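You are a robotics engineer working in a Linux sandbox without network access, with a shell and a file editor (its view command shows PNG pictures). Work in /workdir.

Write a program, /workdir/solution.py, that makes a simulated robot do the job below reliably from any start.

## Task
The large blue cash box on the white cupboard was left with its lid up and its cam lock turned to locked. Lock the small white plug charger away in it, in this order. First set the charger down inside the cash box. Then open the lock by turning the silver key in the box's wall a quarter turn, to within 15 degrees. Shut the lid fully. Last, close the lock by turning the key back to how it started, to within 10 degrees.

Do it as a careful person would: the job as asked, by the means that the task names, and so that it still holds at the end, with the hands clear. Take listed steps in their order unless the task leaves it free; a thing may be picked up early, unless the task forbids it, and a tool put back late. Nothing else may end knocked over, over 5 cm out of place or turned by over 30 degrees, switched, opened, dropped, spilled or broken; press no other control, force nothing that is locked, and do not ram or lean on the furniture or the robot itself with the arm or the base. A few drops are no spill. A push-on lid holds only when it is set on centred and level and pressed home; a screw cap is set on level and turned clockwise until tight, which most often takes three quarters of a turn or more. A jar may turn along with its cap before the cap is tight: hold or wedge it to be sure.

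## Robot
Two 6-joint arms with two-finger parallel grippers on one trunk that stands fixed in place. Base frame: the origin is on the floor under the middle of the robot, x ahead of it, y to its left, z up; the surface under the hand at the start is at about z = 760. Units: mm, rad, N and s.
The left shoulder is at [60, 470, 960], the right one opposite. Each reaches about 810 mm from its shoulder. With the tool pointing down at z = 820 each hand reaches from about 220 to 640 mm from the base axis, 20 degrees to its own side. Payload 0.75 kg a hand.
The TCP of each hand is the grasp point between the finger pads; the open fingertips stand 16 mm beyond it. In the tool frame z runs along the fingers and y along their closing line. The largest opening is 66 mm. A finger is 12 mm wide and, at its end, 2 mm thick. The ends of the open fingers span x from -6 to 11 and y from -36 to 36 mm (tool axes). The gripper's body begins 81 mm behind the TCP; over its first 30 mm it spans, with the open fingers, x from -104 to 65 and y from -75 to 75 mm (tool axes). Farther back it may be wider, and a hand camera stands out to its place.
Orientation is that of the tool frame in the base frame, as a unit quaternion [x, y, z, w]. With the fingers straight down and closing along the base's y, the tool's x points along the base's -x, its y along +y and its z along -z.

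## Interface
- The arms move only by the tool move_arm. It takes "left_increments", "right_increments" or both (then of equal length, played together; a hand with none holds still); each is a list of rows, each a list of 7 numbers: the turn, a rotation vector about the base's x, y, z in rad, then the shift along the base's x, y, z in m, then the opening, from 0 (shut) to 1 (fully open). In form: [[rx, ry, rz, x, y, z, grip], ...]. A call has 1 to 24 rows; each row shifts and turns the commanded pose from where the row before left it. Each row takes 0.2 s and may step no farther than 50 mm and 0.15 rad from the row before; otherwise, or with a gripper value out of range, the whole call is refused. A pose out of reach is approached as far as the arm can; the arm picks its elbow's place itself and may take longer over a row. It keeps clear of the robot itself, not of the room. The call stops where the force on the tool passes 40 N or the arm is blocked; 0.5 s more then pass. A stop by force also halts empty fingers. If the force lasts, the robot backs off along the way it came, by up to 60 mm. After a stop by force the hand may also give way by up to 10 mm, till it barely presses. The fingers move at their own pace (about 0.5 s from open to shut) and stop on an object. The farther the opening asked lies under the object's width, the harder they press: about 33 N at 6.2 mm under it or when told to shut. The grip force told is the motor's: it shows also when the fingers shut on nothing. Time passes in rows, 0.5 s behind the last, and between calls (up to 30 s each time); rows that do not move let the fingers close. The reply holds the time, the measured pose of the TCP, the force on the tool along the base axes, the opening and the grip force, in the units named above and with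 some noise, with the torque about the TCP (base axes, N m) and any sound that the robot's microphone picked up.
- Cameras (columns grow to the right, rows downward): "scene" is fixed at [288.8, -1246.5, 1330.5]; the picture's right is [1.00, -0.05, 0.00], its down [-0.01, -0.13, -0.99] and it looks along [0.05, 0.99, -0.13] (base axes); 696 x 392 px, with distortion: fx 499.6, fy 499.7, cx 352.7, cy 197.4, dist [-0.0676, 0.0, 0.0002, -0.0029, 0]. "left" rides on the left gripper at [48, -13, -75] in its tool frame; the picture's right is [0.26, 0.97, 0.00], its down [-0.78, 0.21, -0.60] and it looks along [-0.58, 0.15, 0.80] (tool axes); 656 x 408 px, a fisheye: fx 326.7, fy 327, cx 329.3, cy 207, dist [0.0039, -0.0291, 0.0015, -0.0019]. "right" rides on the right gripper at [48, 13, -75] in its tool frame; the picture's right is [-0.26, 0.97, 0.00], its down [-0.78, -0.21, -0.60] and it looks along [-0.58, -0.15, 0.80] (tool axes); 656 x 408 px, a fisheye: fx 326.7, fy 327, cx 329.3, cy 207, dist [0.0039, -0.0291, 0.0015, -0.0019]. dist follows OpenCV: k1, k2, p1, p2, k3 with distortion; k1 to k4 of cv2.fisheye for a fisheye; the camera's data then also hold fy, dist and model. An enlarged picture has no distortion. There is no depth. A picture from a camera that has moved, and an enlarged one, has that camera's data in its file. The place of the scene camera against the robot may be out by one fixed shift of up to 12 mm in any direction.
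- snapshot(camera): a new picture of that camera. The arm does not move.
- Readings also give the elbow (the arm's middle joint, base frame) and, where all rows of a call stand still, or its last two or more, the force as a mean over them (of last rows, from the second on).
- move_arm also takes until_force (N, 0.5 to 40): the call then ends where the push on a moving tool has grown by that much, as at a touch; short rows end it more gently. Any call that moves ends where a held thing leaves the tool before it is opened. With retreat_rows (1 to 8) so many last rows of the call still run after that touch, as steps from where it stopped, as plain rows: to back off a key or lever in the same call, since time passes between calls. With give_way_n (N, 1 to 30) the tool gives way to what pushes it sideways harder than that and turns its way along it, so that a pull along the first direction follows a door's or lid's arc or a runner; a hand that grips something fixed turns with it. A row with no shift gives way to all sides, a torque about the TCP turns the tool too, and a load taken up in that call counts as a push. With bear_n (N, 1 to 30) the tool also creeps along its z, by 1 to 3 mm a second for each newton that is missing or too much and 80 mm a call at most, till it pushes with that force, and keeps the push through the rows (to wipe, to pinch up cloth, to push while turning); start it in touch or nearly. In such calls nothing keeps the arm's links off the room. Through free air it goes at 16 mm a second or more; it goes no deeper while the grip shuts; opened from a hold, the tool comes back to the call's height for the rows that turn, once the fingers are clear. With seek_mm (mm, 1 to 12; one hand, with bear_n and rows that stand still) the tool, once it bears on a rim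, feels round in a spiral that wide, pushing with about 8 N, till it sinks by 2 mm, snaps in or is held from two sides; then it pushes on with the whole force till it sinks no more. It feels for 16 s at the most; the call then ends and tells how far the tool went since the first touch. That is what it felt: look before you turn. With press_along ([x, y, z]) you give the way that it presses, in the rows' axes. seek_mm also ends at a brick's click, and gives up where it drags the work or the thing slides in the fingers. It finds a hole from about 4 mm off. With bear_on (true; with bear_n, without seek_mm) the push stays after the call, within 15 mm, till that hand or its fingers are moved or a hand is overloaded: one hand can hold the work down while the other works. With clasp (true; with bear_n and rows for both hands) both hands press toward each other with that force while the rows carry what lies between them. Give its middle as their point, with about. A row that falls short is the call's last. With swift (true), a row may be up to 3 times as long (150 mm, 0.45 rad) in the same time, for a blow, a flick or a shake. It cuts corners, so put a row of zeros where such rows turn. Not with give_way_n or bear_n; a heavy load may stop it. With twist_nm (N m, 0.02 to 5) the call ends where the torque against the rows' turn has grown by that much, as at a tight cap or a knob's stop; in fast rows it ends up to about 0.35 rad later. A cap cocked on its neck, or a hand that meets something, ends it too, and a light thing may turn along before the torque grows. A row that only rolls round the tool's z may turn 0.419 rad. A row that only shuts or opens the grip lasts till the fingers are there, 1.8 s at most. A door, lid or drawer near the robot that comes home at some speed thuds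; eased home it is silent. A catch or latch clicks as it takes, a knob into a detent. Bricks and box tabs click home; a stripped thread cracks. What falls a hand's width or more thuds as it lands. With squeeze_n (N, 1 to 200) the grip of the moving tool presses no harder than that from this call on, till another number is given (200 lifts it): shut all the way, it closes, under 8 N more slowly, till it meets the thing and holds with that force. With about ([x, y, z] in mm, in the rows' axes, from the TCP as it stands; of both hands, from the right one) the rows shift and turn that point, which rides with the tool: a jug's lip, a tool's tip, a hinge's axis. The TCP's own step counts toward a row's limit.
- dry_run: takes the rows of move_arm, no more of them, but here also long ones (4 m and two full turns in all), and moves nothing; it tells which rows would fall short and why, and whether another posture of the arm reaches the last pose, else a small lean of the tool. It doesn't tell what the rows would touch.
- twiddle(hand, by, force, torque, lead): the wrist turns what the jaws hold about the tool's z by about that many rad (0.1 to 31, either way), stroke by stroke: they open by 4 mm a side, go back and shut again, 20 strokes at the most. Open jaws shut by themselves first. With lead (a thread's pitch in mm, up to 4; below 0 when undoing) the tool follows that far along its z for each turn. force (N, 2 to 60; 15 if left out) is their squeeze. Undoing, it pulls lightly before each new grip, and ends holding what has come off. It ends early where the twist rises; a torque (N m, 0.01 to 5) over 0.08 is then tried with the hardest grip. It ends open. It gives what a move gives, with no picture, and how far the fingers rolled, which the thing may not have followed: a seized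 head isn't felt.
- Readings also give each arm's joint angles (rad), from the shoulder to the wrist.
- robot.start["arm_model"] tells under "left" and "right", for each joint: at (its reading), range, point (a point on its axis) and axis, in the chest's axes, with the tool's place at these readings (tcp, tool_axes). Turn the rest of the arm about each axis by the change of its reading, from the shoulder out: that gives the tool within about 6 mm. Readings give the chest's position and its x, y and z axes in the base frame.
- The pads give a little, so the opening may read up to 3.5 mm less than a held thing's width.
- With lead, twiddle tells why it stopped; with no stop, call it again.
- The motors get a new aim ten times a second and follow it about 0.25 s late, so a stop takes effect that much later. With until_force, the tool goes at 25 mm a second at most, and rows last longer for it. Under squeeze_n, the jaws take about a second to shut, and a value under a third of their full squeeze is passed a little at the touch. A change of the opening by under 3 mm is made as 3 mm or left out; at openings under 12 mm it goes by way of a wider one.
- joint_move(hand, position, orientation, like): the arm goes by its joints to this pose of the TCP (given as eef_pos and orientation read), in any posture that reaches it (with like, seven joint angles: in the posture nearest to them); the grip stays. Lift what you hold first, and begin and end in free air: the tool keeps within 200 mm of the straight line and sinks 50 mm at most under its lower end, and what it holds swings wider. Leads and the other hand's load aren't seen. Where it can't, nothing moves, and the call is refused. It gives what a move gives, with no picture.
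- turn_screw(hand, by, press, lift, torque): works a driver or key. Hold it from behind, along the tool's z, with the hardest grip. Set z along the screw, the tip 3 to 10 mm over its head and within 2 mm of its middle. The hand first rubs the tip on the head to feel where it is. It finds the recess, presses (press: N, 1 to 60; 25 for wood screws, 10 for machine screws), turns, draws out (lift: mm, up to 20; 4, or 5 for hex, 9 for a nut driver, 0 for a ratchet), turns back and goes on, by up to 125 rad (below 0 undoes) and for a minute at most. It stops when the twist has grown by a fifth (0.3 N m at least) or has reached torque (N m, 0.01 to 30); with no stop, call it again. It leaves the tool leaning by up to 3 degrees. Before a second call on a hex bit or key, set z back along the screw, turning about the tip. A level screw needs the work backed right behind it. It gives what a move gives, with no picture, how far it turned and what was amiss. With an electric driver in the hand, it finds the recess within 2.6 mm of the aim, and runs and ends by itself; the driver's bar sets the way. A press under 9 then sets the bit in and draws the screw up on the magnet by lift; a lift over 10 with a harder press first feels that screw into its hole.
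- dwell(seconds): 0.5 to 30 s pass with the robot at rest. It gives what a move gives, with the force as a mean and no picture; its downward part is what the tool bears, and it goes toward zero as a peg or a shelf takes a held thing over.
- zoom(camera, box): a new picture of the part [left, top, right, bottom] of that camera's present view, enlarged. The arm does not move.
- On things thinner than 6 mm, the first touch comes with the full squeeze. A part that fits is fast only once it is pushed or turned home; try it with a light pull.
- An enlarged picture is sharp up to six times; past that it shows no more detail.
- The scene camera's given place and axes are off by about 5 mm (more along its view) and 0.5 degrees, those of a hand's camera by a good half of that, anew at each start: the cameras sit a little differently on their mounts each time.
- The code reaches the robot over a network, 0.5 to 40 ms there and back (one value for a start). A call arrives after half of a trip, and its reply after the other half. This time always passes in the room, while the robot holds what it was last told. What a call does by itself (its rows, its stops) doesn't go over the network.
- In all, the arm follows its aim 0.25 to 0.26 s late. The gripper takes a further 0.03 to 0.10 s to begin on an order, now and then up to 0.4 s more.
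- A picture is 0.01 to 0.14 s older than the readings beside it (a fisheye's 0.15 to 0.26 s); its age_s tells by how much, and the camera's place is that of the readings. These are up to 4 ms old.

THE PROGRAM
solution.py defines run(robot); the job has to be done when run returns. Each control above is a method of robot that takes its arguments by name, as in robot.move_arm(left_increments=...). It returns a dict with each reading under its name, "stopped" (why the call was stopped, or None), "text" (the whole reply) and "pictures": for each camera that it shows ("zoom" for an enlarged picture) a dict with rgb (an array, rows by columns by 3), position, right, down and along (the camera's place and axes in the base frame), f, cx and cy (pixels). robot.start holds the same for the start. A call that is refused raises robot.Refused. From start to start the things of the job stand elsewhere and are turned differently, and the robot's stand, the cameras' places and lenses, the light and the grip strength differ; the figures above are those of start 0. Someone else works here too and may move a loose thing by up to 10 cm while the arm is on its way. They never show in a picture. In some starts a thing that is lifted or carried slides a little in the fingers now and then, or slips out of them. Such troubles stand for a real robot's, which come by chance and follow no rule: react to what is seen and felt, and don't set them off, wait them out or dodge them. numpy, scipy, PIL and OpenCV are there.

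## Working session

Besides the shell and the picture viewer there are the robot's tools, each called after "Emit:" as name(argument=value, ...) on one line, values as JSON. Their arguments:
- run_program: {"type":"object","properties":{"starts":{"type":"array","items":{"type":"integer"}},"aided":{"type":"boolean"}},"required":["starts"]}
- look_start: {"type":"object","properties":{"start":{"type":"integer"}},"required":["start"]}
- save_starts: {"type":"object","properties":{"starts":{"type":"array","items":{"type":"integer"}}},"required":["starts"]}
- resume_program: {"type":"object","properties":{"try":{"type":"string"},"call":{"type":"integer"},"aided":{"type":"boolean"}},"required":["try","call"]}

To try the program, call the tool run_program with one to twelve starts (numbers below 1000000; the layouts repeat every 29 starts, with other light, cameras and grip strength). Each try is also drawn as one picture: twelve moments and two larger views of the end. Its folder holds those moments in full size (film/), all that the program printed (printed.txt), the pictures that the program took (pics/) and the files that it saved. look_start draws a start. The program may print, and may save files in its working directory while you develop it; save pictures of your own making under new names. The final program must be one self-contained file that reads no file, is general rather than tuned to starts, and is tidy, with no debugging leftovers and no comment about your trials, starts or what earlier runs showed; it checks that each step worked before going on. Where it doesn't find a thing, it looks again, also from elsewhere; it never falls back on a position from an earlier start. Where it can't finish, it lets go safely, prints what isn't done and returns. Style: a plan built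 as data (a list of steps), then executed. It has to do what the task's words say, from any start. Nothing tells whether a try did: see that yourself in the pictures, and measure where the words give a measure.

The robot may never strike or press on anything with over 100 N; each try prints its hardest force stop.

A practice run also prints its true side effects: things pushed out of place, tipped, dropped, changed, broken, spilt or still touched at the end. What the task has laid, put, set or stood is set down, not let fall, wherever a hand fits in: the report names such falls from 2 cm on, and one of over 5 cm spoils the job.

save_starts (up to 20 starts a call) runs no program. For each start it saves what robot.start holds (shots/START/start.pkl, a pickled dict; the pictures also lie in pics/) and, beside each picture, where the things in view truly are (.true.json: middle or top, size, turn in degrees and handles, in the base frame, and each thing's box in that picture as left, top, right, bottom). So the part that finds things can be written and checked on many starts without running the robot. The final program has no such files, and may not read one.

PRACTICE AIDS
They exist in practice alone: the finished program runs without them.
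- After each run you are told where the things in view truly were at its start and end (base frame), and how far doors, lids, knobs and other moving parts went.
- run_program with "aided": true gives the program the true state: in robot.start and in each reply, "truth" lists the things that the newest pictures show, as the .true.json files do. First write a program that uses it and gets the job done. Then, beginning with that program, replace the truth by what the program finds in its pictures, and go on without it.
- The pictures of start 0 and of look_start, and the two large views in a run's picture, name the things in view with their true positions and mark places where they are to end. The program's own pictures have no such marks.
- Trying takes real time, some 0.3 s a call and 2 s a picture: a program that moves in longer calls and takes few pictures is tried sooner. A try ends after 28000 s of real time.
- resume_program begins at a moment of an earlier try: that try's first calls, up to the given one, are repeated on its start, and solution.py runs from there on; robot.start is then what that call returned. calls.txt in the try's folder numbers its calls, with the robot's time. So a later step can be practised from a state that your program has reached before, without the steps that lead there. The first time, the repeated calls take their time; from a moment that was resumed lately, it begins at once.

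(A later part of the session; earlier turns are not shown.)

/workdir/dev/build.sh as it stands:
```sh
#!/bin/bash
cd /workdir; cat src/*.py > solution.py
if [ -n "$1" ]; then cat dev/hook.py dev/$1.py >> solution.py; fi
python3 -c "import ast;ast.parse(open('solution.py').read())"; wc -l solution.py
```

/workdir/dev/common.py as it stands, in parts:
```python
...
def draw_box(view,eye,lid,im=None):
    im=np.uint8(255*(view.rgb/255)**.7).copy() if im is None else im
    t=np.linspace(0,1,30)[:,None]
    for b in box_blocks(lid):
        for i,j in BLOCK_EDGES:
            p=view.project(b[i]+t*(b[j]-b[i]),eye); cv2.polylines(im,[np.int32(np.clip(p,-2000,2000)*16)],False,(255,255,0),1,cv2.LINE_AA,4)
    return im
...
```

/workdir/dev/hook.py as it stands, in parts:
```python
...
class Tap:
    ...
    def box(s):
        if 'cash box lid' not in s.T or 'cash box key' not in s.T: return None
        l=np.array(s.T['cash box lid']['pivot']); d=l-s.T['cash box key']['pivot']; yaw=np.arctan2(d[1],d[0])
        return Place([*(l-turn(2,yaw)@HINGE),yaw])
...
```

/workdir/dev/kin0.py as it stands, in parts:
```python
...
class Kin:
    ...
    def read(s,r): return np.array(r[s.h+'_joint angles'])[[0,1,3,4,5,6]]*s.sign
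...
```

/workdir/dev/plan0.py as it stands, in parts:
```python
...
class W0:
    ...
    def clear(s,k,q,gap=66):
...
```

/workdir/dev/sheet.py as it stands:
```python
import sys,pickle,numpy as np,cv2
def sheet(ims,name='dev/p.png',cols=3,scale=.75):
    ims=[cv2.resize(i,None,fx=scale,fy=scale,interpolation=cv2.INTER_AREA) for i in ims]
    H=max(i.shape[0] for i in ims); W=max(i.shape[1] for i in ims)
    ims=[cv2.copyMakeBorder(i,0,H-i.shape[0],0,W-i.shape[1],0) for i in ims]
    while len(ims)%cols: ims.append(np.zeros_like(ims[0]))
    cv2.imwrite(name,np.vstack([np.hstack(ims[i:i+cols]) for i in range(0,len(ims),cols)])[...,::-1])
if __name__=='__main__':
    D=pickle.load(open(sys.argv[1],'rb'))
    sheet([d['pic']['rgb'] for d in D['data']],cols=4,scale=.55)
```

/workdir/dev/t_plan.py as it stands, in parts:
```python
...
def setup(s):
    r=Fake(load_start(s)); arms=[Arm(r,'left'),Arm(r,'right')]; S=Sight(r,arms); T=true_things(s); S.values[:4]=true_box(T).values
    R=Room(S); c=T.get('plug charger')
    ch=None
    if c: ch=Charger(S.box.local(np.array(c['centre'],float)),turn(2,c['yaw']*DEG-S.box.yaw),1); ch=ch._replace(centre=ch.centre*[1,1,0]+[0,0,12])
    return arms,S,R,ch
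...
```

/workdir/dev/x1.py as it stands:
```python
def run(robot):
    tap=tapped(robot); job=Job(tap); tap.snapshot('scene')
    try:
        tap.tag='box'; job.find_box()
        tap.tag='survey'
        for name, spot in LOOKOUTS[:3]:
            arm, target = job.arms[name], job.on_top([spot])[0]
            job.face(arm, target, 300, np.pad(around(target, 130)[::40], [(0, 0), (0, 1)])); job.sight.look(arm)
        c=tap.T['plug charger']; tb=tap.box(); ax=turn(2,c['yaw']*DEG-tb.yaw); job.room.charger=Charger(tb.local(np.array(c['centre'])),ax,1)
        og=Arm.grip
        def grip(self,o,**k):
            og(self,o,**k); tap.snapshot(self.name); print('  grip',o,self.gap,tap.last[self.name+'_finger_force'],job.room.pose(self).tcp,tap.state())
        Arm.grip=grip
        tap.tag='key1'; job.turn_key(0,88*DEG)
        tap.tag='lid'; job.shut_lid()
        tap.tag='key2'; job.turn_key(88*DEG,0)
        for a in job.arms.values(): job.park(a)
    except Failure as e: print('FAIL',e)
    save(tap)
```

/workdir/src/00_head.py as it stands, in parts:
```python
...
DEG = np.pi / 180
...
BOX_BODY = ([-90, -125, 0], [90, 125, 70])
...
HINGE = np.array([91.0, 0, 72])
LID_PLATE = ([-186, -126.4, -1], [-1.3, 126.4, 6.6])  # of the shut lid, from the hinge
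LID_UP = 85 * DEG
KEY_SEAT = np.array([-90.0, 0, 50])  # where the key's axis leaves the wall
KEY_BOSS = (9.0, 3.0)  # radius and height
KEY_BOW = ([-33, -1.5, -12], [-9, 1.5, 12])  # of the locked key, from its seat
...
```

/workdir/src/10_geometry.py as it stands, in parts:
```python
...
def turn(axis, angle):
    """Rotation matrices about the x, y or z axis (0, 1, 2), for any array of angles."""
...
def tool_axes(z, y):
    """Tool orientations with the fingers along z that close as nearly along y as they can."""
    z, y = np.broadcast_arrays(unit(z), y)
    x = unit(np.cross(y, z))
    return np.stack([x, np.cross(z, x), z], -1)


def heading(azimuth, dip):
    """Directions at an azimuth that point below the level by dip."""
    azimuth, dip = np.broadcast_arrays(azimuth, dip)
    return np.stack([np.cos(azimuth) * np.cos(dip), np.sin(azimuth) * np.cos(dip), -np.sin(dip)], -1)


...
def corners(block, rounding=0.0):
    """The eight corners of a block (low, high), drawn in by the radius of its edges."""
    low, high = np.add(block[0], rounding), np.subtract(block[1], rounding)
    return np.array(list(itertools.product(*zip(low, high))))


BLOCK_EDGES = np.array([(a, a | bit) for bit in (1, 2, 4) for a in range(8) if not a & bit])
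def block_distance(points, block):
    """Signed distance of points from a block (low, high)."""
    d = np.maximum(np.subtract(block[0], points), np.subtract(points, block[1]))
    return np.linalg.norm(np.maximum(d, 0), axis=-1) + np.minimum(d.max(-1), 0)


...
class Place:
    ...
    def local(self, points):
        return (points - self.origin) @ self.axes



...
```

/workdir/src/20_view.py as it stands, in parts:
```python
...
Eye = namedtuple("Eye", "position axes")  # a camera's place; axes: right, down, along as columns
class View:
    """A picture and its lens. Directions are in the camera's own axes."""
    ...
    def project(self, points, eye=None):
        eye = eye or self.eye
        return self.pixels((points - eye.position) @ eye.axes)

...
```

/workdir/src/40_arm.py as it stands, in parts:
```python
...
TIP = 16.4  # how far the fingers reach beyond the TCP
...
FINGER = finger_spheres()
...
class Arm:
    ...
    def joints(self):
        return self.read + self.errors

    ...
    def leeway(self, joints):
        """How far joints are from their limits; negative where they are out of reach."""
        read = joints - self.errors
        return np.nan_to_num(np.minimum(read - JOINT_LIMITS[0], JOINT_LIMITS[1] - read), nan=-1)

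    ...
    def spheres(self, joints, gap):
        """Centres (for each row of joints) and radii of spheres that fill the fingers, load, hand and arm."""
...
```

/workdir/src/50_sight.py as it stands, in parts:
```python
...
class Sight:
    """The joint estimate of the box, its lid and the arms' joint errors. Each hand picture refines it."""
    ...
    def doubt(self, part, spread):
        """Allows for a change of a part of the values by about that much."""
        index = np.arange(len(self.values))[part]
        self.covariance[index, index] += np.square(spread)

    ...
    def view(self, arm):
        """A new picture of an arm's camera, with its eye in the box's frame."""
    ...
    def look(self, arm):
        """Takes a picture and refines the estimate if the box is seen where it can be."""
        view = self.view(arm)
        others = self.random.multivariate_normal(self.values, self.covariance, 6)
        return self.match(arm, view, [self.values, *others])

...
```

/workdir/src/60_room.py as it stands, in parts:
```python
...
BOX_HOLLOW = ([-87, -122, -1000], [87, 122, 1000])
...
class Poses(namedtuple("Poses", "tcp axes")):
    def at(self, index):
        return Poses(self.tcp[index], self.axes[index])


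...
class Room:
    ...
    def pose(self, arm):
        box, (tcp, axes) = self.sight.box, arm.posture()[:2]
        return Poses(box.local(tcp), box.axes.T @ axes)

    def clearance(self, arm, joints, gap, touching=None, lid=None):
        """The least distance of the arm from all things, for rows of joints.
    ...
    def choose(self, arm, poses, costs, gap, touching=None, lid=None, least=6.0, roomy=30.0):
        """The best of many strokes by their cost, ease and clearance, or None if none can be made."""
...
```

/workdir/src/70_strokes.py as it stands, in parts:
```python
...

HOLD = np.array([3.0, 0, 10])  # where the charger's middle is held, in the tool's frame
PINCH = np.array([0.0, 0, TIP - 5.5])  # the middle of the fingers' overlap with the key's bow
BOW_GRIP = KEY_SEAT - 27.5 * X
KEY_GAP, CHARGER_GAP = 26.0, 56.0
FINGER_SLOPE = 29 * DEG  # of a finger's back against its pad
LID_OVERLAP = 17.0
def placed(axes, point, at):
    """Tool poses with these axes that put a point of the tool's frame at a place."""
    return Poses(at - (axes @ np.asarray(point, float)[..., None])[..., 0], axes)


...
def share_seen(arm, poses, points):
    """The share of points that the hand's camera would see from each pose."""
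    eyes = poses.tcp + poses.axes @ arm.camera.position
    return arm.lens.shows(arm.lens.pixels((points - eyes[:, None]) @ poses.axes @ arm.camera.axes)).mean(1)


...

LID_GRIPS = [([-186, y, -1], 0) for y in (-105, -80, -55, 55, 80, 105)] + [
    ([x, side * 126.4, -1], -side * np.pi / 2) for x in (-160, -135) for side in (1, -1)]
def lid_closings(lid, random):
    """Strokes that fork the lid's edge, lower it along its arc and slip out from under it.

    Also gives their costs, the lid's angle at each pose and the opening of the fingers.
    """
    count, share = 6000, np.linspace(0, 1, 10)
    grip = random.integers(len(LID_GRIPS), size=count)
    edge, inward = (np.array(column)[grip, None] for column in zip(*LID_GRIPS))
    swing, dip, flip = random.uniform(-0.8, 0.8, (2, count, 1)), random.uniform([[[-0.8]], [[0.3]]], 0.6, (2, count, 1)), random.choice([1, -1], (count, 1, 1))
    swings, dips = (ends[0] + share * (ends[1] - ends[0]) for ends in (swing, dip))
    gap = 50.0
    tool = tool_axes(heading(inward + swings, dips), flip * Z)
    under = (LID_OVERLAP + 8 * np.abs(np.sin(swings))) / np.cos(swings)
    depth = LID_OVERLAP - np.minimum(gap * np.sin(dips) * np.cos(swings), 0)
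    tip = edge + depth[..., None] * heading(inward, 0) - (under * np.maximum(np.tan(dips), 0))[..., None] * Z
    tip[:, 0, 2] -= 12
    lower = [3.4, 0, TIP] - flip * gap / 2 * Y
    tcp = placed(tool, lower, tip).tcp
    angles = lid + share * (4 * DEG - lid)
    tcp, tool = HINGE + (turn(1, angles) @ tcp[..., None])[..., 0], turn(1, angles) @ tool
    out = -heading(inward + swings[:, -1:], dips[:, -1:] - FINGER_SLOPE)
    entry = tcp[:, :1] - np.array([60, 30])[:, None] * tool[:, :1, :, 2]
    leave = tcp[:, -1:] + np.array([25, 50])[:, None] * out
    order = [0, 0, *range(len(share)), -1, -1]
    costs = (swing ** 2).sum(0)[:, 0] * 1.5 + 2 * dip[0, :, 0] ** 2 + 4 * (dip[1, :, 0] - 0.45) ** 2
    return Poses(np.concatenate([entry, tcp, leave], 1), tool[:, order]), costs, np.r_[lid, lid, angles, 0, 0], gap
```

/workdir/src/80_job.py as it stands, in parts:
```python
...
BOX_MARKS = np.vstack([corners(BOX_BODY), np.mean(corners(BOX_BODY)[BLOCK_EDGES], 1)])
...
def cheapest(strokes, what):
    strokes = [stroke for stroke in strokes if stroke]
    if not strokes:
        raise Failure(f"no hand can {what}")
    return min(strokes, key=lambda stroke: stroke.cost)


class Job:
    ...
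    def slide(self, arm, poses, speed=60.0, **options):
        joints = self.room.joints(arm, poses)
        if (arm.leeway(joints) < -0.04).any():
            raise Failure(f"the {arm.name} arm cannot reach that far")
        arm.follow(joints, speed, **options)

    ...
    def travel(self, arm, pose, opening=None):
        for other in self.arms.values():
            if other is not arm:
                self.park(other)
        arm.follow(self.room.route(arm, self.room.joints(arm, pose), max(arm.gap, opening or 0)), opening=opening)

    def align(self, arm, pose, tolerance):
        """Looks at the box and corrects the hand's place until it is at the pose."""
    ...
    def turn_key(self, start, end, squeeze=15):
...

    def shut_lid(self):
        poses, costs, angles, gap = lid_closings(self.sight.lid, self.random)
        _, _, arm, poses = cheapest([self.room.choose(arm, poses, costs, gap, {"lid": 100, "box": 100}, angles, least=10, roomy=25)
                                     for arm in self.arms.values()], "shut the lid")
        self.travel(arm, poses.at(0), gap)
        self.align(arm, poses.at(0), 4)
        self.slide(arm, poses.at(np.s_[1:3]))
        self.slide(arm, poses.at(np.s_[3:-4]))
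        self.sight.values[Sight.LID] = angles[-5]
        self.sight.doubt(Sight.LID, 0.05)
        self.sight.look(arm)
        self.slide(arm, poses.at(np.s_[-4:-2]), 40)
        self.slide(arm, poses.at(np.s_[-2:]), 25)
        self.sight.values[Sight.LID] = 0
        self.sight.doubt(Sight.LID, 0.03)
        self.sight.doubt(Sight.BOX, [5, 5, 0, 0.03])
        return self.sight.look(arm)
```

```bash
cd /workdir && cat dev/t_plan.py dev/t_plan2.py
```

```text
exec(open('/workdir/dev/common.py').read())
def setup(s):
    r=Fake(load_start(s)); arms=[Arm(r,'left'),Arm(r,'right')]; S=Sight(r,arms); T=true_things(s); S.values[:4]=true_box(T).values
    R=Room(S); c=T.get('plug charger')
    ch=None
    if c: ch=Charger(S.box.local(np.array(c['centre'],float)),turn(2,c['yaw']*DEG-S.box.yaw),1); ch=ch._replace(centre=ch.centre*[1,1,0]+[0,0,12])
    return arms,S,R,ch
if __name__=='__main__':
  for s in range(29):
    arms,S,R,ch=setup(s); t=time.time(); out=[]
    P,c=key_turns(0,np.pi/2); sw,dp,fl=grid(np.arange(-40,41,4),np.arange(10,41,2),[1,-1])
    for a in arms:
        k=R.choose(a,P,c,KEY_GAP,{'lock':100,'box':10},least=7,roomy=14)
        out.append(f"{a.name[0]} {k.cost:.1f} sw{sw[k.index]} dip{dp[k.index]} f{fl[k.index]} q2 {R.joints(a,k.poses)[:,2].min():.2f} q4 {R.joints(a,k.poses)[:,4].min():.2f}" if k else a.name[0]+' none')
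    P,c,lids,gap=lid_closings(S.lid,R.random)
    for a in arms:
        k=R.choose(a,P,c,gap,{'lid':100,'box':100},lids,least=10,roomy=25)
        if k:
            z0=k.poses.axes[0,:,2]@turn(1,S.lid); z1=k.poses.axes[-1,:,2]
            out.append(f"| {a.name[0]} {k.cost:.1f} at{k.poses.tcp[-3].round()} dips {-np.arcsin(z0[2])/DEG:.0f} {-np.arcsin(z1[2])/DEG:.0f} az {np.arctan2(z0[1],z0[0])/DEG:.0f} {np.arctan2(z1[1],z1[0])/DEG:.0f}")
    print(s,S.box.origin[:2].round(),round(S.box.yaw/DEG),*out,round(time.time()-t,1))
exec(open('/workdir/dev/common.py').read())
class Sim(Fake):
    def move_arm(s,**k):
        a=s.job.arms[[x for x in k if 'incr' in x][0].split('_')[0]]; rows=np.array(k[a.name+'_increments'])
        assert np.linalg.norm(rows[:,3:6],axis=1).max()<.05 and np.linalg.norm(rows[:,:3],axis=1).max()<.15,rows
        s.rows+=len(rows); return dict(stopped=None)
def simjob(s):
    r=Sim(load_start(s)); r.rows=0; job=r.job=Job(r); T=true_things(s); job.T=T; job.tb=true_box(T)
    for a in job.arms.values():
        def follow(path,speed=150,opening=None,rest=1,a=a,**k):
            a.note=lambda rep: None; Arm.follow(a,path,speed,opening,rest,**k)
            if len(path): a.read=np.reshape(path,(-1,6))[-1]
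            a.gap=a.opening; a.aim=a.read
        a.follow=follow
    return job
if __name__=='__main__':
  for s in range(29):
    job=simjob(s); t=time.time(); out=[]
    try:
        def search(arm): 
            job.sight.values[:4]=job.tb.values; out.append((arm.posture().tcp.round(),round(share_seen(arm,job.room.pose(arm).at(None),BOX_MARKS)[0],2))); v=View(job.sight.robot.pics['left']); v.matched=True; return v
        job.sight.search=search; job.find_box()
        for name, spot in LOOKOUTS:
            arm, target = job.arms[name], job.on_top([spot])[0]; w=np.pad(around(target, 130)[::40], [(0, 0), (0, 1)]); r0=job.sight.robot.rows
            job.face(arm, target, 300, w); p=job.room.pose(arm).at(None); out.append(f"{share_seen(arm,p,w)[0]:.2f}/{share_seen(arm,p,BOX_MARKS)[0]:.2f}/{job.sight.robot.rows-r0}")
    except Failure as e: out.append(e)
    print(s,*out,round(time.time()-t,1))
```

```bash
cd /workdir && python3 - <<'EOF'
import re
p='src/00_head.py'; s=open(p).read()
s=s.replace("LID_UP = 85 * DEG\n","LID_UP, LID_BACK, LID_STOP = 85 * DEG, 101 * DEG, 105 * DEG  # as left; tipped back; at its stop\n")
open(p,'w').write(s)
p='src/70_strokes.py'; s=open(p).read()
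s=s.replace('''LID_GRIPS = [''','''def lid_pushes(lid, random):
    """Strokes that tip the lid back with the shut fingers, their costs and the lid's angle at each pose."""
    count = 6000
    spots = random.uniform([-165, -100, -1], [-125, 100, -1], (count, 3))
    swing, dip = random.uniform([-1.2, 0], [1.2, 1.1], (count, 2)).T
    tool = tool_axes(heading(swing, dip), random.normal(size=(count, 3)))
    angles = np.array([lid - 22 * DEG, lid - 5 * DEG, (lid + LID_BACK) / 2, LID_BACK, lid - 22 * DEG])
    tips = HINGE + (turn(1, angles) @ spots[:, None, :, None])[..., 0]
    poses = placed(np.repeat(tool[:, None], len(angles), 1), FINGERTIP, tips)
    return poses, swing ** 2 + dip ** 2, np.maximum.accumulate(np.maximum(angles, lid))


LID_GRIPS = [''')
s=s.replace("HOLD = np.array","FINGERTIP = np.array([3.4, 0, TIP])\nHOLD = np.array",1).replace("lower = [3.4, 0, TIP] -","lower = FINGERTIP -")
open(p,'w').write(s)
EOF
cat > dev/t_plan3.py <<'EOF'
exec(open('/workdir/dev/t_plan.py').read().split("if __name__")[0])
for s in range(29):
    arms,S,R,ch=setup(s); t=time.time(); out=[]
    P,c,lids=lid_pushes(S.lid,R.random)
    for a in arms:
        sh=share_seen(a,P.at(np.s_[:,0]),BOX_MARKS)
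        k=R.choose(a,P,c+3*(1-sh),0,{'lid':14},lids,least=10,roomy=14)
        if k:
            z0=k.poses.axes[0,:,2]; out.append(f"| {a.name[0]} {k.cost:.1f} seen {sh[k.index]:.2f} dip {-np.arcsin(z0[2])/DEG:.0f} az {np.arctan2(z0[1],z0[0])/DEG:.0f}")
    out.append('   CLOSE')
    P,c,lids,gap=lid_closings(105*DEG,R.random)
    for a in arms:
        k=R.choose(a,P,c,gap,{'lid':100,'box':100},lids,least=10,roomy=25)
        if k:
            z0=k.poses.axes[0,:,2]@turn(1,105*DEG); z1=k.poses.axes[-1,:,2]
            out.append(f"| {a.name[0]} {k.cost:.1f} at{k.poses.tcp[-3].round()} dips {-np.arcsin(z0[2])/DEG:.0f} {-np.arcsin(z1[2])/DEG:.0f} az {np.arctan2(z0[1],z0[0])/DEG:.0f} {np.arctan2(z1[1],z1[0])/DEG:.0f}")
    print(s,S.box.origin[:2].round(),round(S.box.yaw/DEG),*out,round(time.time()-t,1))
EOF
python3 dev/t_plan3.py
```

```text
0 [510. 228.] 2 | l 1.4 seen 0.90 dip 37 az -36    CLOSE | l 0.6 at[-39. 112. 100.] dips -20 29 az -82 -89 0.3
1 [550. 228.] 15 | l 1.4 seen 0.75 dip 38 az -6    CLOSE | l 0.5 at[-39. 112. 100.] dips -20 29 az -82 -89 0.2
2 [523. 259.] 75 | l 1.4 seen 0.90 dip 45 az -28    CLOSE | l 0.6 at[-79. 102. 100.] dips -2 35 az -23 -20 0.2
3 [554. 149.] 1 | l 1.4 seen 0.75 dip 33 az -12    CLOSE | l 0.6 at[-39. 114. 101.] dips -17 26 az -100 -84 0.2
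4 [560. 180.] 0 | l 1.5 seen 0.90 dip 45 az -28    CLOSE | l 0.7 at[-65. 116. 104.] dips -22 22 az -99 -79 0.2
5 [485. 172.] -10 | l 1.4 seen 0.75 dip 36 az -2 | r 2.1 seen 0.60 dip 11 az 35    CLOSE | l 0.6 at[-64. 113. 102.] dips -17 27 az -94 -83 | r 0.5 at[ -39. -111.  100.] dips -11 30 az 88 97 0.3
6 [495. 267.] 71 | l 1.3 seen 0.80 dip 28 az -30    CLOSE | l 0.4 at[-77. 102. 101.] dips -4 37 az -15 -8 0.2
7 [549. 274.] 60 | l 1.3 seen 0.85 dip 44 az -15    CLOSE | l 0.4 at[-38. 113. 101.] dips -2 24 az -90 -101 0.2
8 [626. 234.] 72 | l 1.4 seen 0.85 dip 44 az -15    CLOSE | l 0.8 at[-79. 102. 100.] dips -11 34 az -24 -22 0.2
9 [610. 204.] -67 | l 1.3 seen 0.75 dip 31 az 10    CLOSE | l 0.5 at[ -39. -113.  101.] dips -13 26 az 85 93 0.2
10 [513. 203.] -77 | l 1.1 seen 0.85 dip 37 az 12    CLOSE | l 0.2 at[ -64. -114.  103.] dips -4 25 az 94 93 | r 1.6 at[ -41. -118.  101.] dips 9 15 az 96 123 0.3
11 [525. 180.] -1 | l 1.4 seen 0.90 dip 45 az -28    CLOSE | l 0.5 at[-64. 113. 102.] dips -17 27 az -94 -83 0.2
12 [560. 257.] -26 | l 1.2 seen 0.85 dip 37 az 12    CLOSE 0.2
13 [544. 215.] -79 | l 1.1 seen 0.90 dip 45 az 14    CLOSE | l 0.2 at[ -64. -114.  103.] dips -4 25 az 94 93 0.2
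14 [519. 253.] 22 | l 1.4 seen 0.75 dip 38 az -6    CLOSE | l 0.6 at[-39. 111. 100.] dips -27 30 az -83 -89 0.2
15 [544. 234.] 8 | l 1.3 seen 0.75 dip 36 az -2    CLOSE | l 0.6 at[-39. 114. 102.] dips -24 24 az -81 -88 0.2
16 [543. 220.] -2 | l 1.4 seen 0.90 dip 45 az -28    CLOSE | l 0.7 at[-39. 114. 102.] dips -24 24 az -81 -88 0.2
17 [560. 180.] 0 | l 1.4 seen 0.75 dip 36 az -2    CLOSE | l 0.7 at[-65. 116. 104.] dips -22 22 az -99 -79 0.2
18 [548. 233.] 34 | l 1.3 seen 0.75 dip 36 az -2    CLOSE | l 0.4 at[-64. 112. 102.] dips -12 27 az -96 -99 0.2
19 [510. 232.] -9 | l 1.3 seen 0.80 dip 37 az -7    CLOSE | l 0.8 at[-39. 114. 102.] dips -24 24 az -81 -88 0.2
20 [582. 211.] -6 | l 1.5 seen 0.75 dip 28 az -30    CLOSE | l 1.3 at[-64. 116. 104.] dips -37 22 az -99 -85 0.2
21 [547. 221.] 10 | l 1.3 seen 0.75 dip 36 az -2    CLOSE | l 0.5 at[-39. 114. 101.] dips -17 26 az -100 -84 0.2
22 [478. 275.] -17 | l 1.3 seen 0.80 dip 37 az -7    CLOSE | l 2.4 at[-76.  59. 100.] dips -45 35 az 15 -18 | r 2.5 at[ -39. -114.  102.] dips -6 25 az 103 91 0.2
23 [534. 196.] -34 | l 1.4 seen 0.80 dip 37 az 12 | r 2.8 seen 0.45 dip 3 az 50    CLOSE | r 0.7 at[ -39. -109.   97.] dips 6 31 az 84 110 0.3
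24 [510. 180.] 0 | l 1.3 seen 0.75 dip 36 az -2    CLOSE | l 0.4 at[-64. 113. 103.] dips -19 27 az -87 -87 | r 6.1 at[ -40. -111.   93.] dips -34 36 az 115 59 0.2
25 [500. 232.] 64 | l 1.3 seen 0.80 dip 28 az -30    CLOSE | l 0.5 at[-79.  77. 102.] dips -16 34 az -15 -9 0.2
26 [510. 180.] 0 | l 1.3 seen 0.75 dip 36 az -2    CLOSE | l 0.4 at[-64. 113. 103.] dips -19 27 az -87 -87 | r 6.1 at[ -40. -111.   93.] dips -34 36 az 115 59 0.2
27 [538. 188.] -4 | l 1.4 seen 0.90 dip 45 az -28    CLOSE | l 0.7 at[-39. 114. 102.] dips -24 24 az -81 -88 0.2
28 [602. 229.] 54 | l 1.3 seen 0.70 dip 25 az -15    CLOSE | l 0.3 at[-38. 113. 101.] dips -2 24 az -90 -101 0.2
```

```bash
cd /workdir && cat > dev/t_plan4.py <<'EOF'
exec(open('/workdir/dev/t_plan.py').read().split("if __name__")[0])
for s in (12,22,20,23):
    arms,S,R,ch=setup(s)
    for lid in (105,100,95):
      for a in arms:
        P,c,lids,gap=lid_closings(lid*DEG,R.random)
        J=R.joints(a,P); lw=a.leeway(J); 
        ok=(lw>0.04).all(2); sm=(np.abs(np.diff(J,axis=1))<.7).all((1,2))
        allok=ok.all(1)
        room=R.clearance(a,J[allok&sm].reshape(-1,6),gap,{'lid':100,'box':100},np.tile(lids,(allok&sm).sum())).reshape(-1,14).min(1) if (allok&sm).any() else []
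        print(s,lid,a.name,'per pose',ok.sum(0),'all',allok.sum(),'smooth',(allok&sm).sum(),'room',np.sort(room)[::-1][:5])
EOF
python3 dev/t_plan4.py
```

```text
12 105 left per pose [ 164  151  123   47   52  492 1475 3377 3848 4283 3347 3802 3851 3862] all 0 smooth 0 room []
12 105 right per pose [299 116   0   0  15 111 211 295 318 305 313 296 647 754] all 0 smooth 0 room []
12 100 left per pose [ 221  207  174   88  289  910 2044 3599 3904 4239 3233 3771 3797 3804] all 0 smooth 0 room []
12 100 right per pose [316 137   0   0  44 148 225 286 337 358 356 314 672 747] all 0 smooth 0 room []
12 95 left per pose [ 399  376  320  343  676 1287 2425 3758 4045 4330 3207 3805 3820 3836] all 42 smooth 39 room [48.09 47.76 37.12 35.86 35.16]
12 95 right per pose [351 185   0   4  74 160 242 311 332 349 346 316 647 757] all 0 smooth 0 room []
22 105 left per pose [ 608  671  721  879 1347 2220 3805 4153 4303 4081 3642 4293 4271 4238] all 129 smooth 118 room [49.33 48.96 48.85 47.6  39.  ]
22 105 right per pose [411 254  23 111 215 321 414 524 630 723 781 749 819 822] all 6 smooth 5 room [63.97 50.72 40.73 35.68 30.57]
22 100 left per pose [ 983 1061 1152 1359 1909 2903 4052 4164 4311 3961 3593 4199 4170 4125] all 247 smooth 211 room [57.89 56.81 55.49 54.13 51.61]
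22 100 right per pose [414 278  69 149 254 344 436 553 648 774 810 780 816 811] all 16 smooth 15 room [65.48 59.55 58.82 53.98 52.19]
22 95 left per pose [1322 1432 1548 1755 2308 3361 4245 4255 4382 3984 3674 4256 4242 4230] all 417 smooth 381 room [59.13 58.71 57.28 56.57 55.26]
22 95 right per pose [449 322 106 192 264 352 482 560 673 748 796 768 831 814] all 22 smooth 19 room [61.59 59.81 59.18 54.8  53.56]
20 105 left per pose [ 223  209  191  169  210  424 1002 2546 3878 4331 3288 3411 3511 3640] all 44 smooth 44 room [49.15 49.11 48.27 47.85 47.85]
20 105 right per pose [ 19   0   0   0   0   0   0  13  79 221 508 762 917 975] all 0 smooth 0 room []
20 100 left per pose [ 306  287  263  248  340  704 1470 2985 4035 4305 3167 3310 3424 3525] all 40 smooth 40 room [56.53 52.77 52.46 51.9  50.85]
20 100 right per pose [ 51   0   0   0   0   0   8  47 126 261 507 737 889 944] all 0 smooth 0 room []
20 95 left per pose [ 386  370  342  356  609 1041 1919 3375 4168 4297 3124 3400 3510 3598] all 113 smooth 113 room [57.61 57.04 55.73 55.51 55.32]
20 95 right per pose [ 78   0   0   0   0   0  22  81 148 279 526 722 889 959] all 0 smooth 0 room []
23 105 left per pose [ 158  143  116   45   42  451 1409 3294 3842 4240 3343 3764 3804 3812] all 1 smooth 1 room [36.92]
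23 105 right per pose [806 742 651 768 857 857 858 882 896 881 910 911 868 832] all 192 smooth 188 room [67.05 66.58 63.41 63.31 62.01]
23 100 left per pose [ 216  192  162   89  266  874 1969 3560 3891 4215 3246 3744 3775 3762] all 0 smooth 0 room []
23 100 right per pose [836 778 683 816 886 847 893 919 898 867 901 900 865 847] all 208 smooth 196 room [65.03 64.49 63.54 62.79 62.74]
23 95 left per pose [ 382  346  293  312  643 1246 2351 3750 4035 4305 3208 3760 3793 3809] all 38 smooth 34 room [48.83 48.09 47.76 35.86 35.16]
23 95 right per pose [846 804 719 806 846 833 892 923 898 864 884 864 827 833] all 225 smooth 207 room [64.9  64.24 63.64 63.41 63.06]
```

```bash
cd /workdir && python3 - <<'EOF'
p='src/70_strokes.py'; s=open(p).read()
i=s.index('LID_GRIPS = [')
s=s[:i]+'''LID_GRIPS = ([([-186, y, -1], 0) for y in (-105, -80, -55, 55, 80, 105)]
             + [([x, side * 126.4, -1], -side * np.pi / 2) for x in (-160, -135, -110, -85) for side in (1, -1)])


def lid_closings(lid, random):
    """Strokes that fork the lid's edge, lower it along its arc and slip out from under it.

    Also gives their costs and the lid's angle at each pose. Against the lid, the fingers swing
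    and dip as it comes down, so that the gripper ends above the cupboard.
    """
    count, share = 20000, np.linspace(0, 1, 10)
    grip = random.integers(len(LID_GRIPS), size=count)
    edge, inward = (np.array(column)[grip, None] for column in zip(*LID_GRIPS))
    first, last = random.uniform([[-0.9, -0.8], [-0.8, 0.3]], [[0.9, 0.6], [0.8, 0.6]], (count, 1, 2, 2)).transpose(2, 0, 1, 3)
    swings, dips = np.moveaxis(first + (last - first) * share[:, None] ** random.uniform(1, 2.5, (count, 1, 1)), -1, 0)
    flip = random.choice([1, -1], (count, 1, 1))
    tool = tool_axes(heading(inward + swings, dips), flip * Z)
    under = (LID_OVERLAP + 8 * np.abs(np.sin(swings))) / np.cos(swings)
    depth = LID_OVERLAP - np.minimum(LID_GAP * np.sin(dips) * np.cos(swings), 0)
    tip = edge + depth[..., None] * heading(inward, 0) - (under * np.maximum(np.tan(dips), 0))[..., None] * Z
    tip[:, 0, 2] -= 12
    tcp = placed(tool, FINGERTIP - flip * LID_GAP / 2 * Y, tip).tcp
    angles = lid + share * (4 * DEG - lid)
    tcp, tool = HINGE + (turn(1, angles) @ tcp[..., None])[..., 0], turn(1, angles) @ tool
    entry = tcp[:, :1] - np.array([60, 30])[:, None] * tool[:, :1, :, 2]
    leave = tcp[:, -1:] - np.array([25, 50])[:, None] * heading(inward + swings[:, -1:], dips[:, -1:] - FINGER_SLOPE)
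    costs = 1.5 * (swings[:, [0, -1]] ** 2).sum(1) + 2 * dips[:, 0] ** 2 + 4 * (dips[:, -1] - 0.45) ** 2 + (186 + edge[:, 0, 0]) / 200
    poses = Poses(np.concatenate([entry, tcp, leave], 1), tool[:, [0, 0, *range(len(share)), -1, -1]])
    return poses, costs, np.r_[lid, lid, angles, 0, 0]
'''
s=s.replace("KEY_GAP, CHARGER_GAP = 26.0, 56.0","KEY_GAP, LID_GAP, CHARGER_GAP = 26.0, 50.0, 56.0")
open(p,'w').write(s)
EOF
sed -i 's/P,c,lids,gap=lid_closings(105\*DEG,R.random)/P,c,lids=lid_closings(105*DEG,R.random); gap=LID_GAP/' dev/t_plan3.py; python3 dev/t_plan3.py | sed 's/| l [0-9.]* seen.*CLOSE//'
```

```text
0 [510. 228.] 2  | l 0.8 at[-64. 111. 101.] dips -25 31 az -85 -85 0.5
1 [550. 228.] 15  | l 0.7 at[-64. 111. 101.] dips -13 31 az -112 -83 0.5
2 [523. 259.] 75  | l 0.5 at[-77. 102.  99.] dips 4 38 az -16 -16 0.5
3 [554. 149.] 1  | l 0.7 at[-64. 111. 101.] dips -18 32 az -95 -84 0.5
4 [560. 180.] 0  | l 0.8 at[-65. 115. 104.] dips -23 23 az -101 -83 0.5
5 [485. 172.] -10  | l 0.7 at[-64. 111. 101.] dips -18 32 az -95 -84 | r 0.7 at[ -64. -110.  101.] dips -11 32 az 98 92 0.6
6 [495. 267.] 71  | l 0.5 at[-78. 102. 102.] dips -3 34 az -15 -6 0.5
7 [549. 274.] 60  | l 0.5 at[-78. 102. 102.] dips -10 34 az -26 -5 0.5
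8 [626. 234.] 72  | l 0.8 at[-80. 103. 100.] dips -9 32 az -25 -28 0.5
9 [610. 204.] -67  | l 0.6 at[ -64. -116.  104.] dips -12 22 az 95 88 | r 1.9 at[   6. -117.   99.] dips -1 18 az 94 103 0.5
10 [513. 203.] -77  | l 0.4 at[ -64. -114.  104.] dips -5 25 az 82 93 | r 1.2 at[   6. -116.   98.] dips 4 21 az 93 113 0.5
11 [525. 180.] -1  | l 0.7 at[-64. 111. 101.] dips -18 32 az -95 -84 | r 4.2 at[  10. -111.   94.] dips -33 33 az 99 76 0.5
12 [560. 257.] -26  | l 2.6 at[ -42. -116.  100.] dips -45 24 az 102 61 0.4
13 [544. 215.] -79  | l 0.4 at[ -64. -114.  104.] dips -5 25 az 82 93 | r 3.0 at[   8. -117.   97.] dips 27 18 az 97 122 0.5
14 [519. 253.] 22  | l 0.7 at[-65. 115. 104.] dips -23 23 az -101 -83 0.5
15 [544. 234.] 8  | l 0.8 at[-65. 115. 104.] dips -23 23 az -101 -83 0.5
16 [543. 220.] -2  | l 0.9 at[-65. 115. 104.] dips -23 23 az -101 -83 0.5
17 [560. 180.] 0  | l 0.8 at[-65. 115. 104.] dips -23 23 az -101 -83 0.5
18 [548. 233.] 34  | l 0.5 at[-63. 114. 103.] dips -15 24 az -97 -99 0.5
19 [510. 232.] -9  | l 1.0 at[-65. 114. 103.] dips -28 25 az -89 -83 | r 4.1 at[   4. -108.   93.] dips -23 36 az 98 73 0.5
20 [582. 211.] -6  | l 1.4 at[-65. 112. 101.] dips -32 30 az -105 -77 0.5
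21 [547. 221.] 10  | l 0.7 at[-64. 111. 101.] dips -18 32 az -95 -84 0.5
22 [478. 275.] -17  | l 1.9 at[-14. 110.  97.] dips -28 32 az -75 -94 | r 1.9 at[ -13. -116.  101.] dips -7 20 az 101 96 0.6
23 [534. 196.] -34  | l 2.5 at[ -42. -116.  100.] dips -45 24 az 102 61 | r 0.9 at[ -62. -112.  100.] dips 7 23 az 92 120 0.5
24 [510. 180.] 0  | l 0.6 at[-64. 116. 105.] dips -11 20 az -87 -92 | r 3.1 at[  11. -117.  100.] dips -25 18 az 98 94 0.5
25 [500. 232.] 64  | l 0.5 at[-78. 102. 102.] dips -3 34 az -15 -6 0.5
26 [510. 180.] 0  | l 0.6 at[-64. 116. 105.] dips -11 20 az -87 -92 | r 3.1 at[  11. -117.  100.] dips -25 18 az 98 94 0.6
27 [538. 188.] -4  | l 0.8 at[-65. 115. 104.] dips -23 23 az -101 -83 0.5
28 [602. 229.] 54  | l 0.5 at[-63. 113. 103.] dips -1 25 az -88 -101 0.5
```

```bash
cd /workdir && cat > dev/t_plan4.py <<'EOF'
exec(open('/workdir/dev/t_plan.py').read().split("if __name__")[0])
for s in (0,2,8,9,12,20,22,23):
    arms,S,R,ch=setup(s)
    P,c,lids=lid_closings(105*DEG,R.random)
    k=cheapest([R.choose(a,P,c,LID_GAP,{'lid':100,'box':100},lids,least=10,roomy=25) for a in arms],'x'); a=k.arm
    C,r=a.spheres(R.joints(a,k.poses),LID_GAP); n=len(FINGER); pts=S.box.local(C)
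    d=block_distance((pts-HINGE)@turn(1,lids),LID_PLATE)-r
    db=np.maximum(block_distance(pts, BOX_BODY), -block_distance(pts, BOX_HOLLOW))-r
    np.set_printoptions(precision=0)
    print(s,a.name,round(k.cost,1)); print('  f+',d[:,:n].min(1)); print('  f-',d[:,n:2*n].min(1)); print('  box',db[:,:2*n].min(1))
EOF
python3 dev/t_plan4.py
```

```text
0 left 0.7
  f+ [40. 24. 12.  0.  0.  0. -0. -0. -0.  1.  1.  1.  8. 33.]
  f- [39. 18. 19. 30. 31. 33. 36. 39. 42. 40. 35. 27. 38. 39.]
  box [158. 148. 140. 134. 126. 114. 100.  86.  73.  56.  31.   1.  10.  35.]
2 left 0.6
  f+ [46. 28. 28. 40. 41. 42. 41. 40. 37. 34. 29. 23. 34. 36.]
  f- [39. 17. 12. -0. -0. -0.  0.  1.  1.  1.  1.  1.  7. 32.]
  box [222. 193. 164. 164. 164. 159. 146. 126. 100.  69.  35.   0.  13.  37.]
8 left 0.8
  f+ [41. 25. 26. 38. 40. 41. 42. 40. 37. 34. 29. 22. 33. 34.]
  f- [36. 17. 12. -0. -0. -0. -0.  1.  1.  1.  2.  2.  5. 28.]
  box [216. 188. 161. 161. 161. 156. 145. 125.  99.  68.  34.  -1.  10.  33.]
9 left 0.6
  f+ [43. 24. 24. 36. 37. 38. 40. 42. 41. 38. 34. 26. 37. 38.]
  f- [39. 20. 12. -0. -0. -0. -0. -0.  1.  1.  1.  1.  8. 32.]
  box [158. 148. 139. 135. 129. 119. 108.  96.  80.  58.  32.   1.   9.  34.]
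12 left 2.5
  f+ [31.  5.  1. 11. 13. 16. 20. 26. 32. 39. 41. 33. 37. 35.]
  f- [53. 33. 12.  0.  0.  0.  0.  0.  0. -0.  1.  1.  5. 27.]
  box [121. 110. 101. 101.  94.  80.  64.  50.  41.  37.  25.  -0.   5.  28.]
20 left 1.5
  f+ [43. 28. 12.  0.  0.  0.  0.  0. -0.  0.  1.  1.  8. 33.]
  f- [31. 10. 10. 21. 23. 26. 30. 35. 40. 41. 36. 26. 37. 39.]
  box [123. 115. 112. 114. 111.  98.  83.  70.  61.  52.  31.   1.  10.  35.]
22 right 1.8
  f+ [50. 31. 30. 42. 42. 42. 42. 41. 39. 37. 34. 30. 34. 34.]
  f- [43. 17. 12. -0. -0. -0.  0.  1.  1.  1.  1.  1.  9. 33.]
  box [89. 79. 69. 65. 62. 58. 52. 45. 35. 24. 11. -4.  9. 33.]
23 right 0.8
  f+ [51. 32. 28. 39. 38. 37. 36. 34. 31. 28. 25. 21. 34. 36.]
  f- [43. 16. 13.  1.  1.  1.  1.  1.  1.  1.  1.  1.  5. 28.]
  box [154. 144. 136. 134. 130. 122. 111.  96.  77.  54.  28.  -2.   6.  30.]
```

```bash
cd /workdir && python3 - <<'EOF'
p='src/80_job.py'; s=open(p).read()
i=s.index('    def shut_lid(self):')
s=s[:i]+'''    def tip_lid_back(self):
        poses, costs, angles = lid_pushes(self.sight.lid, self.random)
        _, _, arm, poses = cheapest([self.room.choose(arm, poses, costs + 3 * (1 - share_seen(arm, poses.at(np.s_[:, 0]), BOX_MARKS)), 0, {"lid": 14}, angles, least=10, roomy=14)
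                                     for arm in self.arms.values()], "tip the lid back")
        self.travel(arm, poses.at(0), 0)
        self.align(arm, poses.at(0), 5)
        self.slide(arm, poses.at(1))
        self.slide(arm, poses.at(np.s_[2:4]), 30)
        self.slide(arm, poses.at(4), 100)
        self.sight.values[Sight.LID] = LID_BACK
        self.sight.doubt(Sight.LID, 0.07)
        return self.sight.look(arm)

    def shut_lid(self):
        poses, costs, angles = lid_closings(self.sight.lid, self.random)
        _, _, arm, poses = cheapest([self.room.choose(arm, poses, costs, LID_GAP, {"lid": 100, "box": 100}, angles, least=10, roomy=25)
                                     for arm in self.arms.values()], "shut the lid")
        self.travel(arm, poses.at(0), LID_GAP)
        self.align(arm, poses.at(0), 4)
        self.slide(arm, poses.at(np.s_[1:3]))
        self.slide(arm, poses.at(np.s_[3:-4]))
        self.sight.values[Sight.LID] = angles[-5]
        self.sight.doubt(Sight.LID, 0.05)
        self.sight.look(arm)
        self.slide(arm, poses.at(np.s_[-4:-2]), 40)
        self.slide(arm, poses.at(np.s_[-2:]), 25)
        self.sight.values[Sight.LID] = 0
        self.sight.doubt(Sight.LID, 0.03)
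        self.sight.doubt(Sight.BOX, [5, 5, 0, 0.03])
        return self.sight.look(arm)
'''
open(p,'w').write(s)
p='dev/x1.py'; s=open(p).read()
s=s.replace("        tap.tag='survey'\n","        tap.tag='tip'; job.tip_lid_back()\n        tap.tag='survey'\n").replace("job.turn_key(88*DEG,0)","job.turn_key(86*DEG,-2*DEG)")
open(p,'w').write(s)
EOF
dev/build.sh x1
```

```text
1083 solution.py
```

Emit:
run_program(starts=[0,12], aided=true)

```text
start 0: the program ran to its end; ended at 88 s after 52 calls; force stops 0; side effects: none; picture: runs/014_start0/film.png
truly, at the start (base frame, mm): plug charger middle [504.0, 48.0, 907.0], turned -38.0 degrees; cash box key middle [411.0, 225.0, 948.0], turned to 0.0 degrees (shut 0.0, open 90.0); cash box lid middle [595.0, 231.0, 1060.0], turned to 85.0 degrees (shut 0.0, open 105.0); cash box middle [509.0, 228.0, 930.0], turned -88.0 degrees
truly, at the end (base frame, mm): plug charger middle [504.0, 48.0, 907.0], turned -38.0 degrees; cash box top [519.0, 229.0, 898.0], turned -89.0 degrees; cash box lid middle [628.0, 231.0, 1056.0], turned to 105.0 degrees (shut 0.0, open 105.0); cash box middle [509.0, 229.0, 930.0], turned -89.0 degrees
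truly, parts that move: cash box key turns from 0 (shut) to 90 (open) degrees: 0 at the start, 0 to 85.2 on the way, 85.2 at the end; cash box lid turns from 0 (shut) to 105 (open) degrees: 85 at the start, 85 to 105 on the way, 105 at the end
  look 5 l ok tcp [-173.1   22.7  325.5] jump 35.5 lid 84.3 [true box [510. 228.] 1.9 lid 85.0 key 0.0]
  look 7 l ok tcp [  3.5  46.3 214.1] jump 3.7 lid 84.0 [true box [510. 228.] 1.9 lid 85.0 key 0.0]
  look 9 l ok tcp [  4.8  42.2 215.8] jump 1.0 lid 83.7 [true box [510. 228.] 1.9 lid 85.0 key 0.0]
  look 13 l ok tcp [  7.   41.9 221.5] jump 1.9 lid 104.5 [true box [510. 228.] 1.9 lid 105.0 key 0.0]
  look 15 l ok tcp [-155.  -241.5  170.6] jump 2.2 lid 104.6 [true box [510. 228.] 1.9 lid 105.0 key 0.0]
  look 19 r ok tcp [-129.1 -454.8  172.9] jump 14.5 lid 104.7 [true box [510. 228.] 1.9 lid 105.0 key 0.0]
  look 21 r ok tcp [ -73.4 -303.5  155.5] jump 2.8 lid 104.9 [true box [510. 228.] 1.9 lid 105.0 key 0.0]
  look 25 l ok tcp [-174.1    1.8   72.4] jump 2.1 lid 104.9 [true box [510. 228.] 1.9 lid 105.0 key 0.0]
  look 27 l ok tcp [-174.5   -4.9   71.6] jump 0.7 lid 104.9 [true box [510. 228.] 1.9 lid 105.0 key 0.0]
  look 29 l ok tcp [-149.9   -2.    62.5] jump 0.7 lid 104.9 [true box [510. 228.] 1.9 lid 105.0 key 0.0]
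  grip 0 2.5 17.4 [-127.9   -1.6   54.9] [true box [510. 228.] 1.9 lid 105.0 key 0.3]
  grip 26.0 26.2 0.1 [-128.7    0.6   54.4] [true box [511. 229.] 1.3 lid 105.0 key 85.2]
  look 37 l ok tcp [-171.7   -8.9   73.3] jump 4.9 lid 106.2 [true box [511. 229.] 1.3 lid 105.0 key 85.2]
  look 41 l NO tcp [116.4 168.6 222.3] jump 0.0 lid 106.2 [true box [511. 229.] 1.3 lid 105.0 key 85.2]
  look 43 l NO tcp [118.6 171.4 224.3] jump 0.0 lid 106.2 [true box [511. 229.] 1.3 lid 105.0 key 85.2]
  look 45 l NO tcp [117.  171.1 228.5] jump 0.0 lid 106.2 [true box [511. 229.] 1.3 lid 105.0 key 85.2]
  look 47 l NO tcp [116.3 171.4 227.9] jump 0.0 lid 106.2 [true box [511. 229.] 1.3 lid 105.0 key 85.2]
  look 49 l NO tcp [116.9 171.3 227.9] jump 0.0 lid 106.2 [true box [511. 229.] 1.3 lid 105.0 key 85.2]
  look 51 l NO tcp [117.7 171.5 225.3] jump 0.0 lid 106.2 [true box [511. 229.] 1.3 lid 105.0 key 85.2]
FAIL the left hand could not be lined up with the box

start 12: the program ran to its end; ended at 143 s after 81 calls; force stops 0; side effects: none; picture: runs/014_start12/film.png
truly, at the start (base frame, mm): plug charger middle [480.0, -72.0, 907.0], turned -42.0 degrees; cash box key middle [471.0, 300.0, 948.0], turned to 0.0 degrees (shut 0.0, open 90.0); cash box lid middle [637.0, 220.0, 1060.0], turned to 85.0 degrees (shut 0.0, open 105.0); cash box middle [559.0, 258.0, 930.0], turned -116.0 degrees
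truly, at the end (base frame, mm): plug charger middle [480.0, -72.0, 907.0], turned -42.0 degrees; cash box key middle [480.0, 296.0, 946.0], turned to 71.1 degrees (shut 0.0, open 90.0); cash box lid middle [568.0, 255.0, 969.0], turned to -0.0 degrees (shut 0.0, open 105.0); cash box middle [569.0, 255.0, 930.0], turned -117.0 degrees
truly, parts that move: cash box key turns from 0 (shut) to 90 (open) degrees: 0 at the start, 0 to 71.1 on the way, 71.1 at the end; cash box lid turns from 0 (shut) to 105 (open) degrees: 85 at the start, -0 to 105 on the way, -0 at the end; ink pad lid turns from 0 (shut) to 115 (open) degrees: 110 at the start, 110 to 110 on the way, 110 at the end
ok tcp [ 126.5 -527.2  167.1] jump 10.5 lid 103.4 [true box [561. 256.] -25.2 lid 105.0 key 0.0]
  look 23 r ok tcp [  85.4 -348.5  165. ] jump 9.4 lid 103.8 [true box [561. 256.] -25.2 lid 105.0 key 0.0]
  look 27 l ok tcp [-174.8   -7.3   75. ] jump 7.2 lid 103.7 [true box [561. 256.] -25.2 lid 105.0 key 0.0]
  look 29 l ok tcp [-174.4  -14.    70.5] jump 1.8 lid 103.7 [true box [561. 256.] -25.2 lid 105.0 key 0.0]
  look 31 l ok tcp [-148.2   -8.8   62.5] jump 2.2 lid 103.8 [true box [561. 256.] -25.2 lid 105.0 key 0.0]
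  grip 0 4.3 16.3 [-126.4   -3.3   54.9] [true box [562. 256.] -25.2 lid 105.0 key 0.6]
  grip 26.0 25.8 0.0 [-125.5   -1.2   53.1] [true box [563. 256.] -25.6 lid 105.0 key 69.9]
  look 39 l ok tcp [-172.3  -21.2   71.4] jump 4.1 lid 105.6 [true box [563. 256.] -25.6 lid 105.0 key 69.9]
  look 42 l ok tcp [  71.2 -151.6  161. ] jump 7.3 lid 105.5 [true box [563. 256.] -25.6 lid 105.0 key 69.9]
  look 44 l ok tcp [  69.5 -148.4  172.6] jump 1.6 lid 105.3 [true box [563. 256.] -25.6 lid 105.0 key 69.9]
  look 46 l ok tcp [  70.  -145.9  176. ] jump 0.7 lid 105.2 [true box [563. 256.] -25.6 lid 105.0 key 69.9]
  look 50 l ok tcp [   1.3 -122.3  145.1] jump 5.4 lid 28.4 [true box [564. 257.] -25.2 lid 29.1 key 69.9]
  look 54 l ok tcp [ -47.4 -152.    96.2] jump 6.1 lid -0.8 [true box [562. 256.] -25.6 lid -0.0 key 69.9]
  look 57 l ok tcp [-165.   -10.7   91.1] jump 5.2 lid -3.7 [true box [562. 256.] -25.6 lid -0.0 key 69.9]
  look 59 l ok tcp [-172.1  -13.4   72.7] jump 2.7 lid -3.9 [true box [562. 256.] -25.6 lid -0.0 key 69.9]
  look 61 l ok tcp [-147.1  -12.8   59.6] jump 4.7 lid -3.9 [true box [562. 256.] -25.6 lid -0.0 key 69.9]
  look 63 l NO tcp [-148.6   -8.4   63.4] jump 0.0 lid -3.9 [true box [562. 256.] -25.6 lid -0.0 key 69.9]
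  look 65 l NO tcp [-149.6   -9.4   64.8] jump 0.0 lid -3.9 [true box [562. 256.] -25.6 lid -0.0 key 69.9]
  look 67 l NO tcp [-150.6   -8.8   61.7] jump 0.0 lid -3.9 [true box [562. 256.] -25.6 lid -0.0 key 69.9]
  look 69 l ok tcp [-148.6   -9.8   61. ] jump 2.2 lid -3.9 [true box [562. 256.] -25.6 lid -0.0 key 69.9]
  look 71 l ok tcp [-149.4   -9.4   63.4] jump 2.4 lid -3.9 [true box [562. 256.] -25.6 lid -0.0 key 69.9]
  grip 0 0.0 9.9 [-124.5   -4.7   53.8] [true box [570. 254.] -26.7 lid -0.0 key 71.1]
  grip 26.0 25.9 0.0 [-127.5   -2.2   58.9] [true box [570. 254.] -26.7 lid -0.0 key 71.1]
  look 79 l NO tcp [-169.5  -17.9   74.4] jump 0.0 lid -3.9 [true box [570. 254.] -26.7 lid -0.0 key 71.1]
```

```bash
cd /workdir && cat > dev/show.py <<'EOF'
exec(open('/workdir/dev/common.py').read())
def draw_key(view,eye,ang,im):
    t=np.linspace(0,1,6)[:,None]; b=corners(KEY_BOW)@turn(0,ang).T+KEY_SEAT
    for i,j in BLOCK_EDGES:
        p=view.project(b[i]+t*(b[j]-b[i]),eye); cv2.polylines(im,[np.int32(np.clip(p,-2000,2000)*16)],False,(255,0,0),1,cv2.LINE_AA,4)
    a=np.linspace(0,2*np.pi,25); p=view.project(KEY_SEAT+np.column_stack([a*0-3,9*np.cos(a),9*np.sin(a)]),eye); cv2.polylines(im,[np.int32(np.clip(p,-2000,2000)*16)],False,(0,255,0),1,cv2.LINE_AA,4)
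    return im
def logview(e):
    v=View(e['pic']); v.clear=np.unpackbits(e['clear'])[:v.clear.size].reshape(v.clear.shape)>0; v.eye=Eye(*e['eye']); return v
if __name__=='__main__':
    L=pickle.load(open(f'/workdir/runs/{sys.argv[1]}/log.pkl','rb')); ns=[int(a) for a in sys.argv[2:]]; ims=[]
    for e in L:
        if not ns or e['n'] in ns:
            v=logview(e); im=draw_box(v,v.eye,e['values'][4]); draw_key(v,v.eye,e['T']['cash box key']['now']*DEG,im)
            cv2.putText(im,f"{e['n']} {e['tag']} {e['matched']}",(5,20),0,.6,(0,255,0),2); ims.append(im)
    sheet(ims,cols=2 if len(ims)<=6 else 3 if len(ims)<=12 else 4,scale=1 if len(ims)<=6 else .75 if len(ims)<=12 else .55)
EOF
python3 dev/show.py 014_start12 31 39 54 57 61 63
```

```text
(no output)
```

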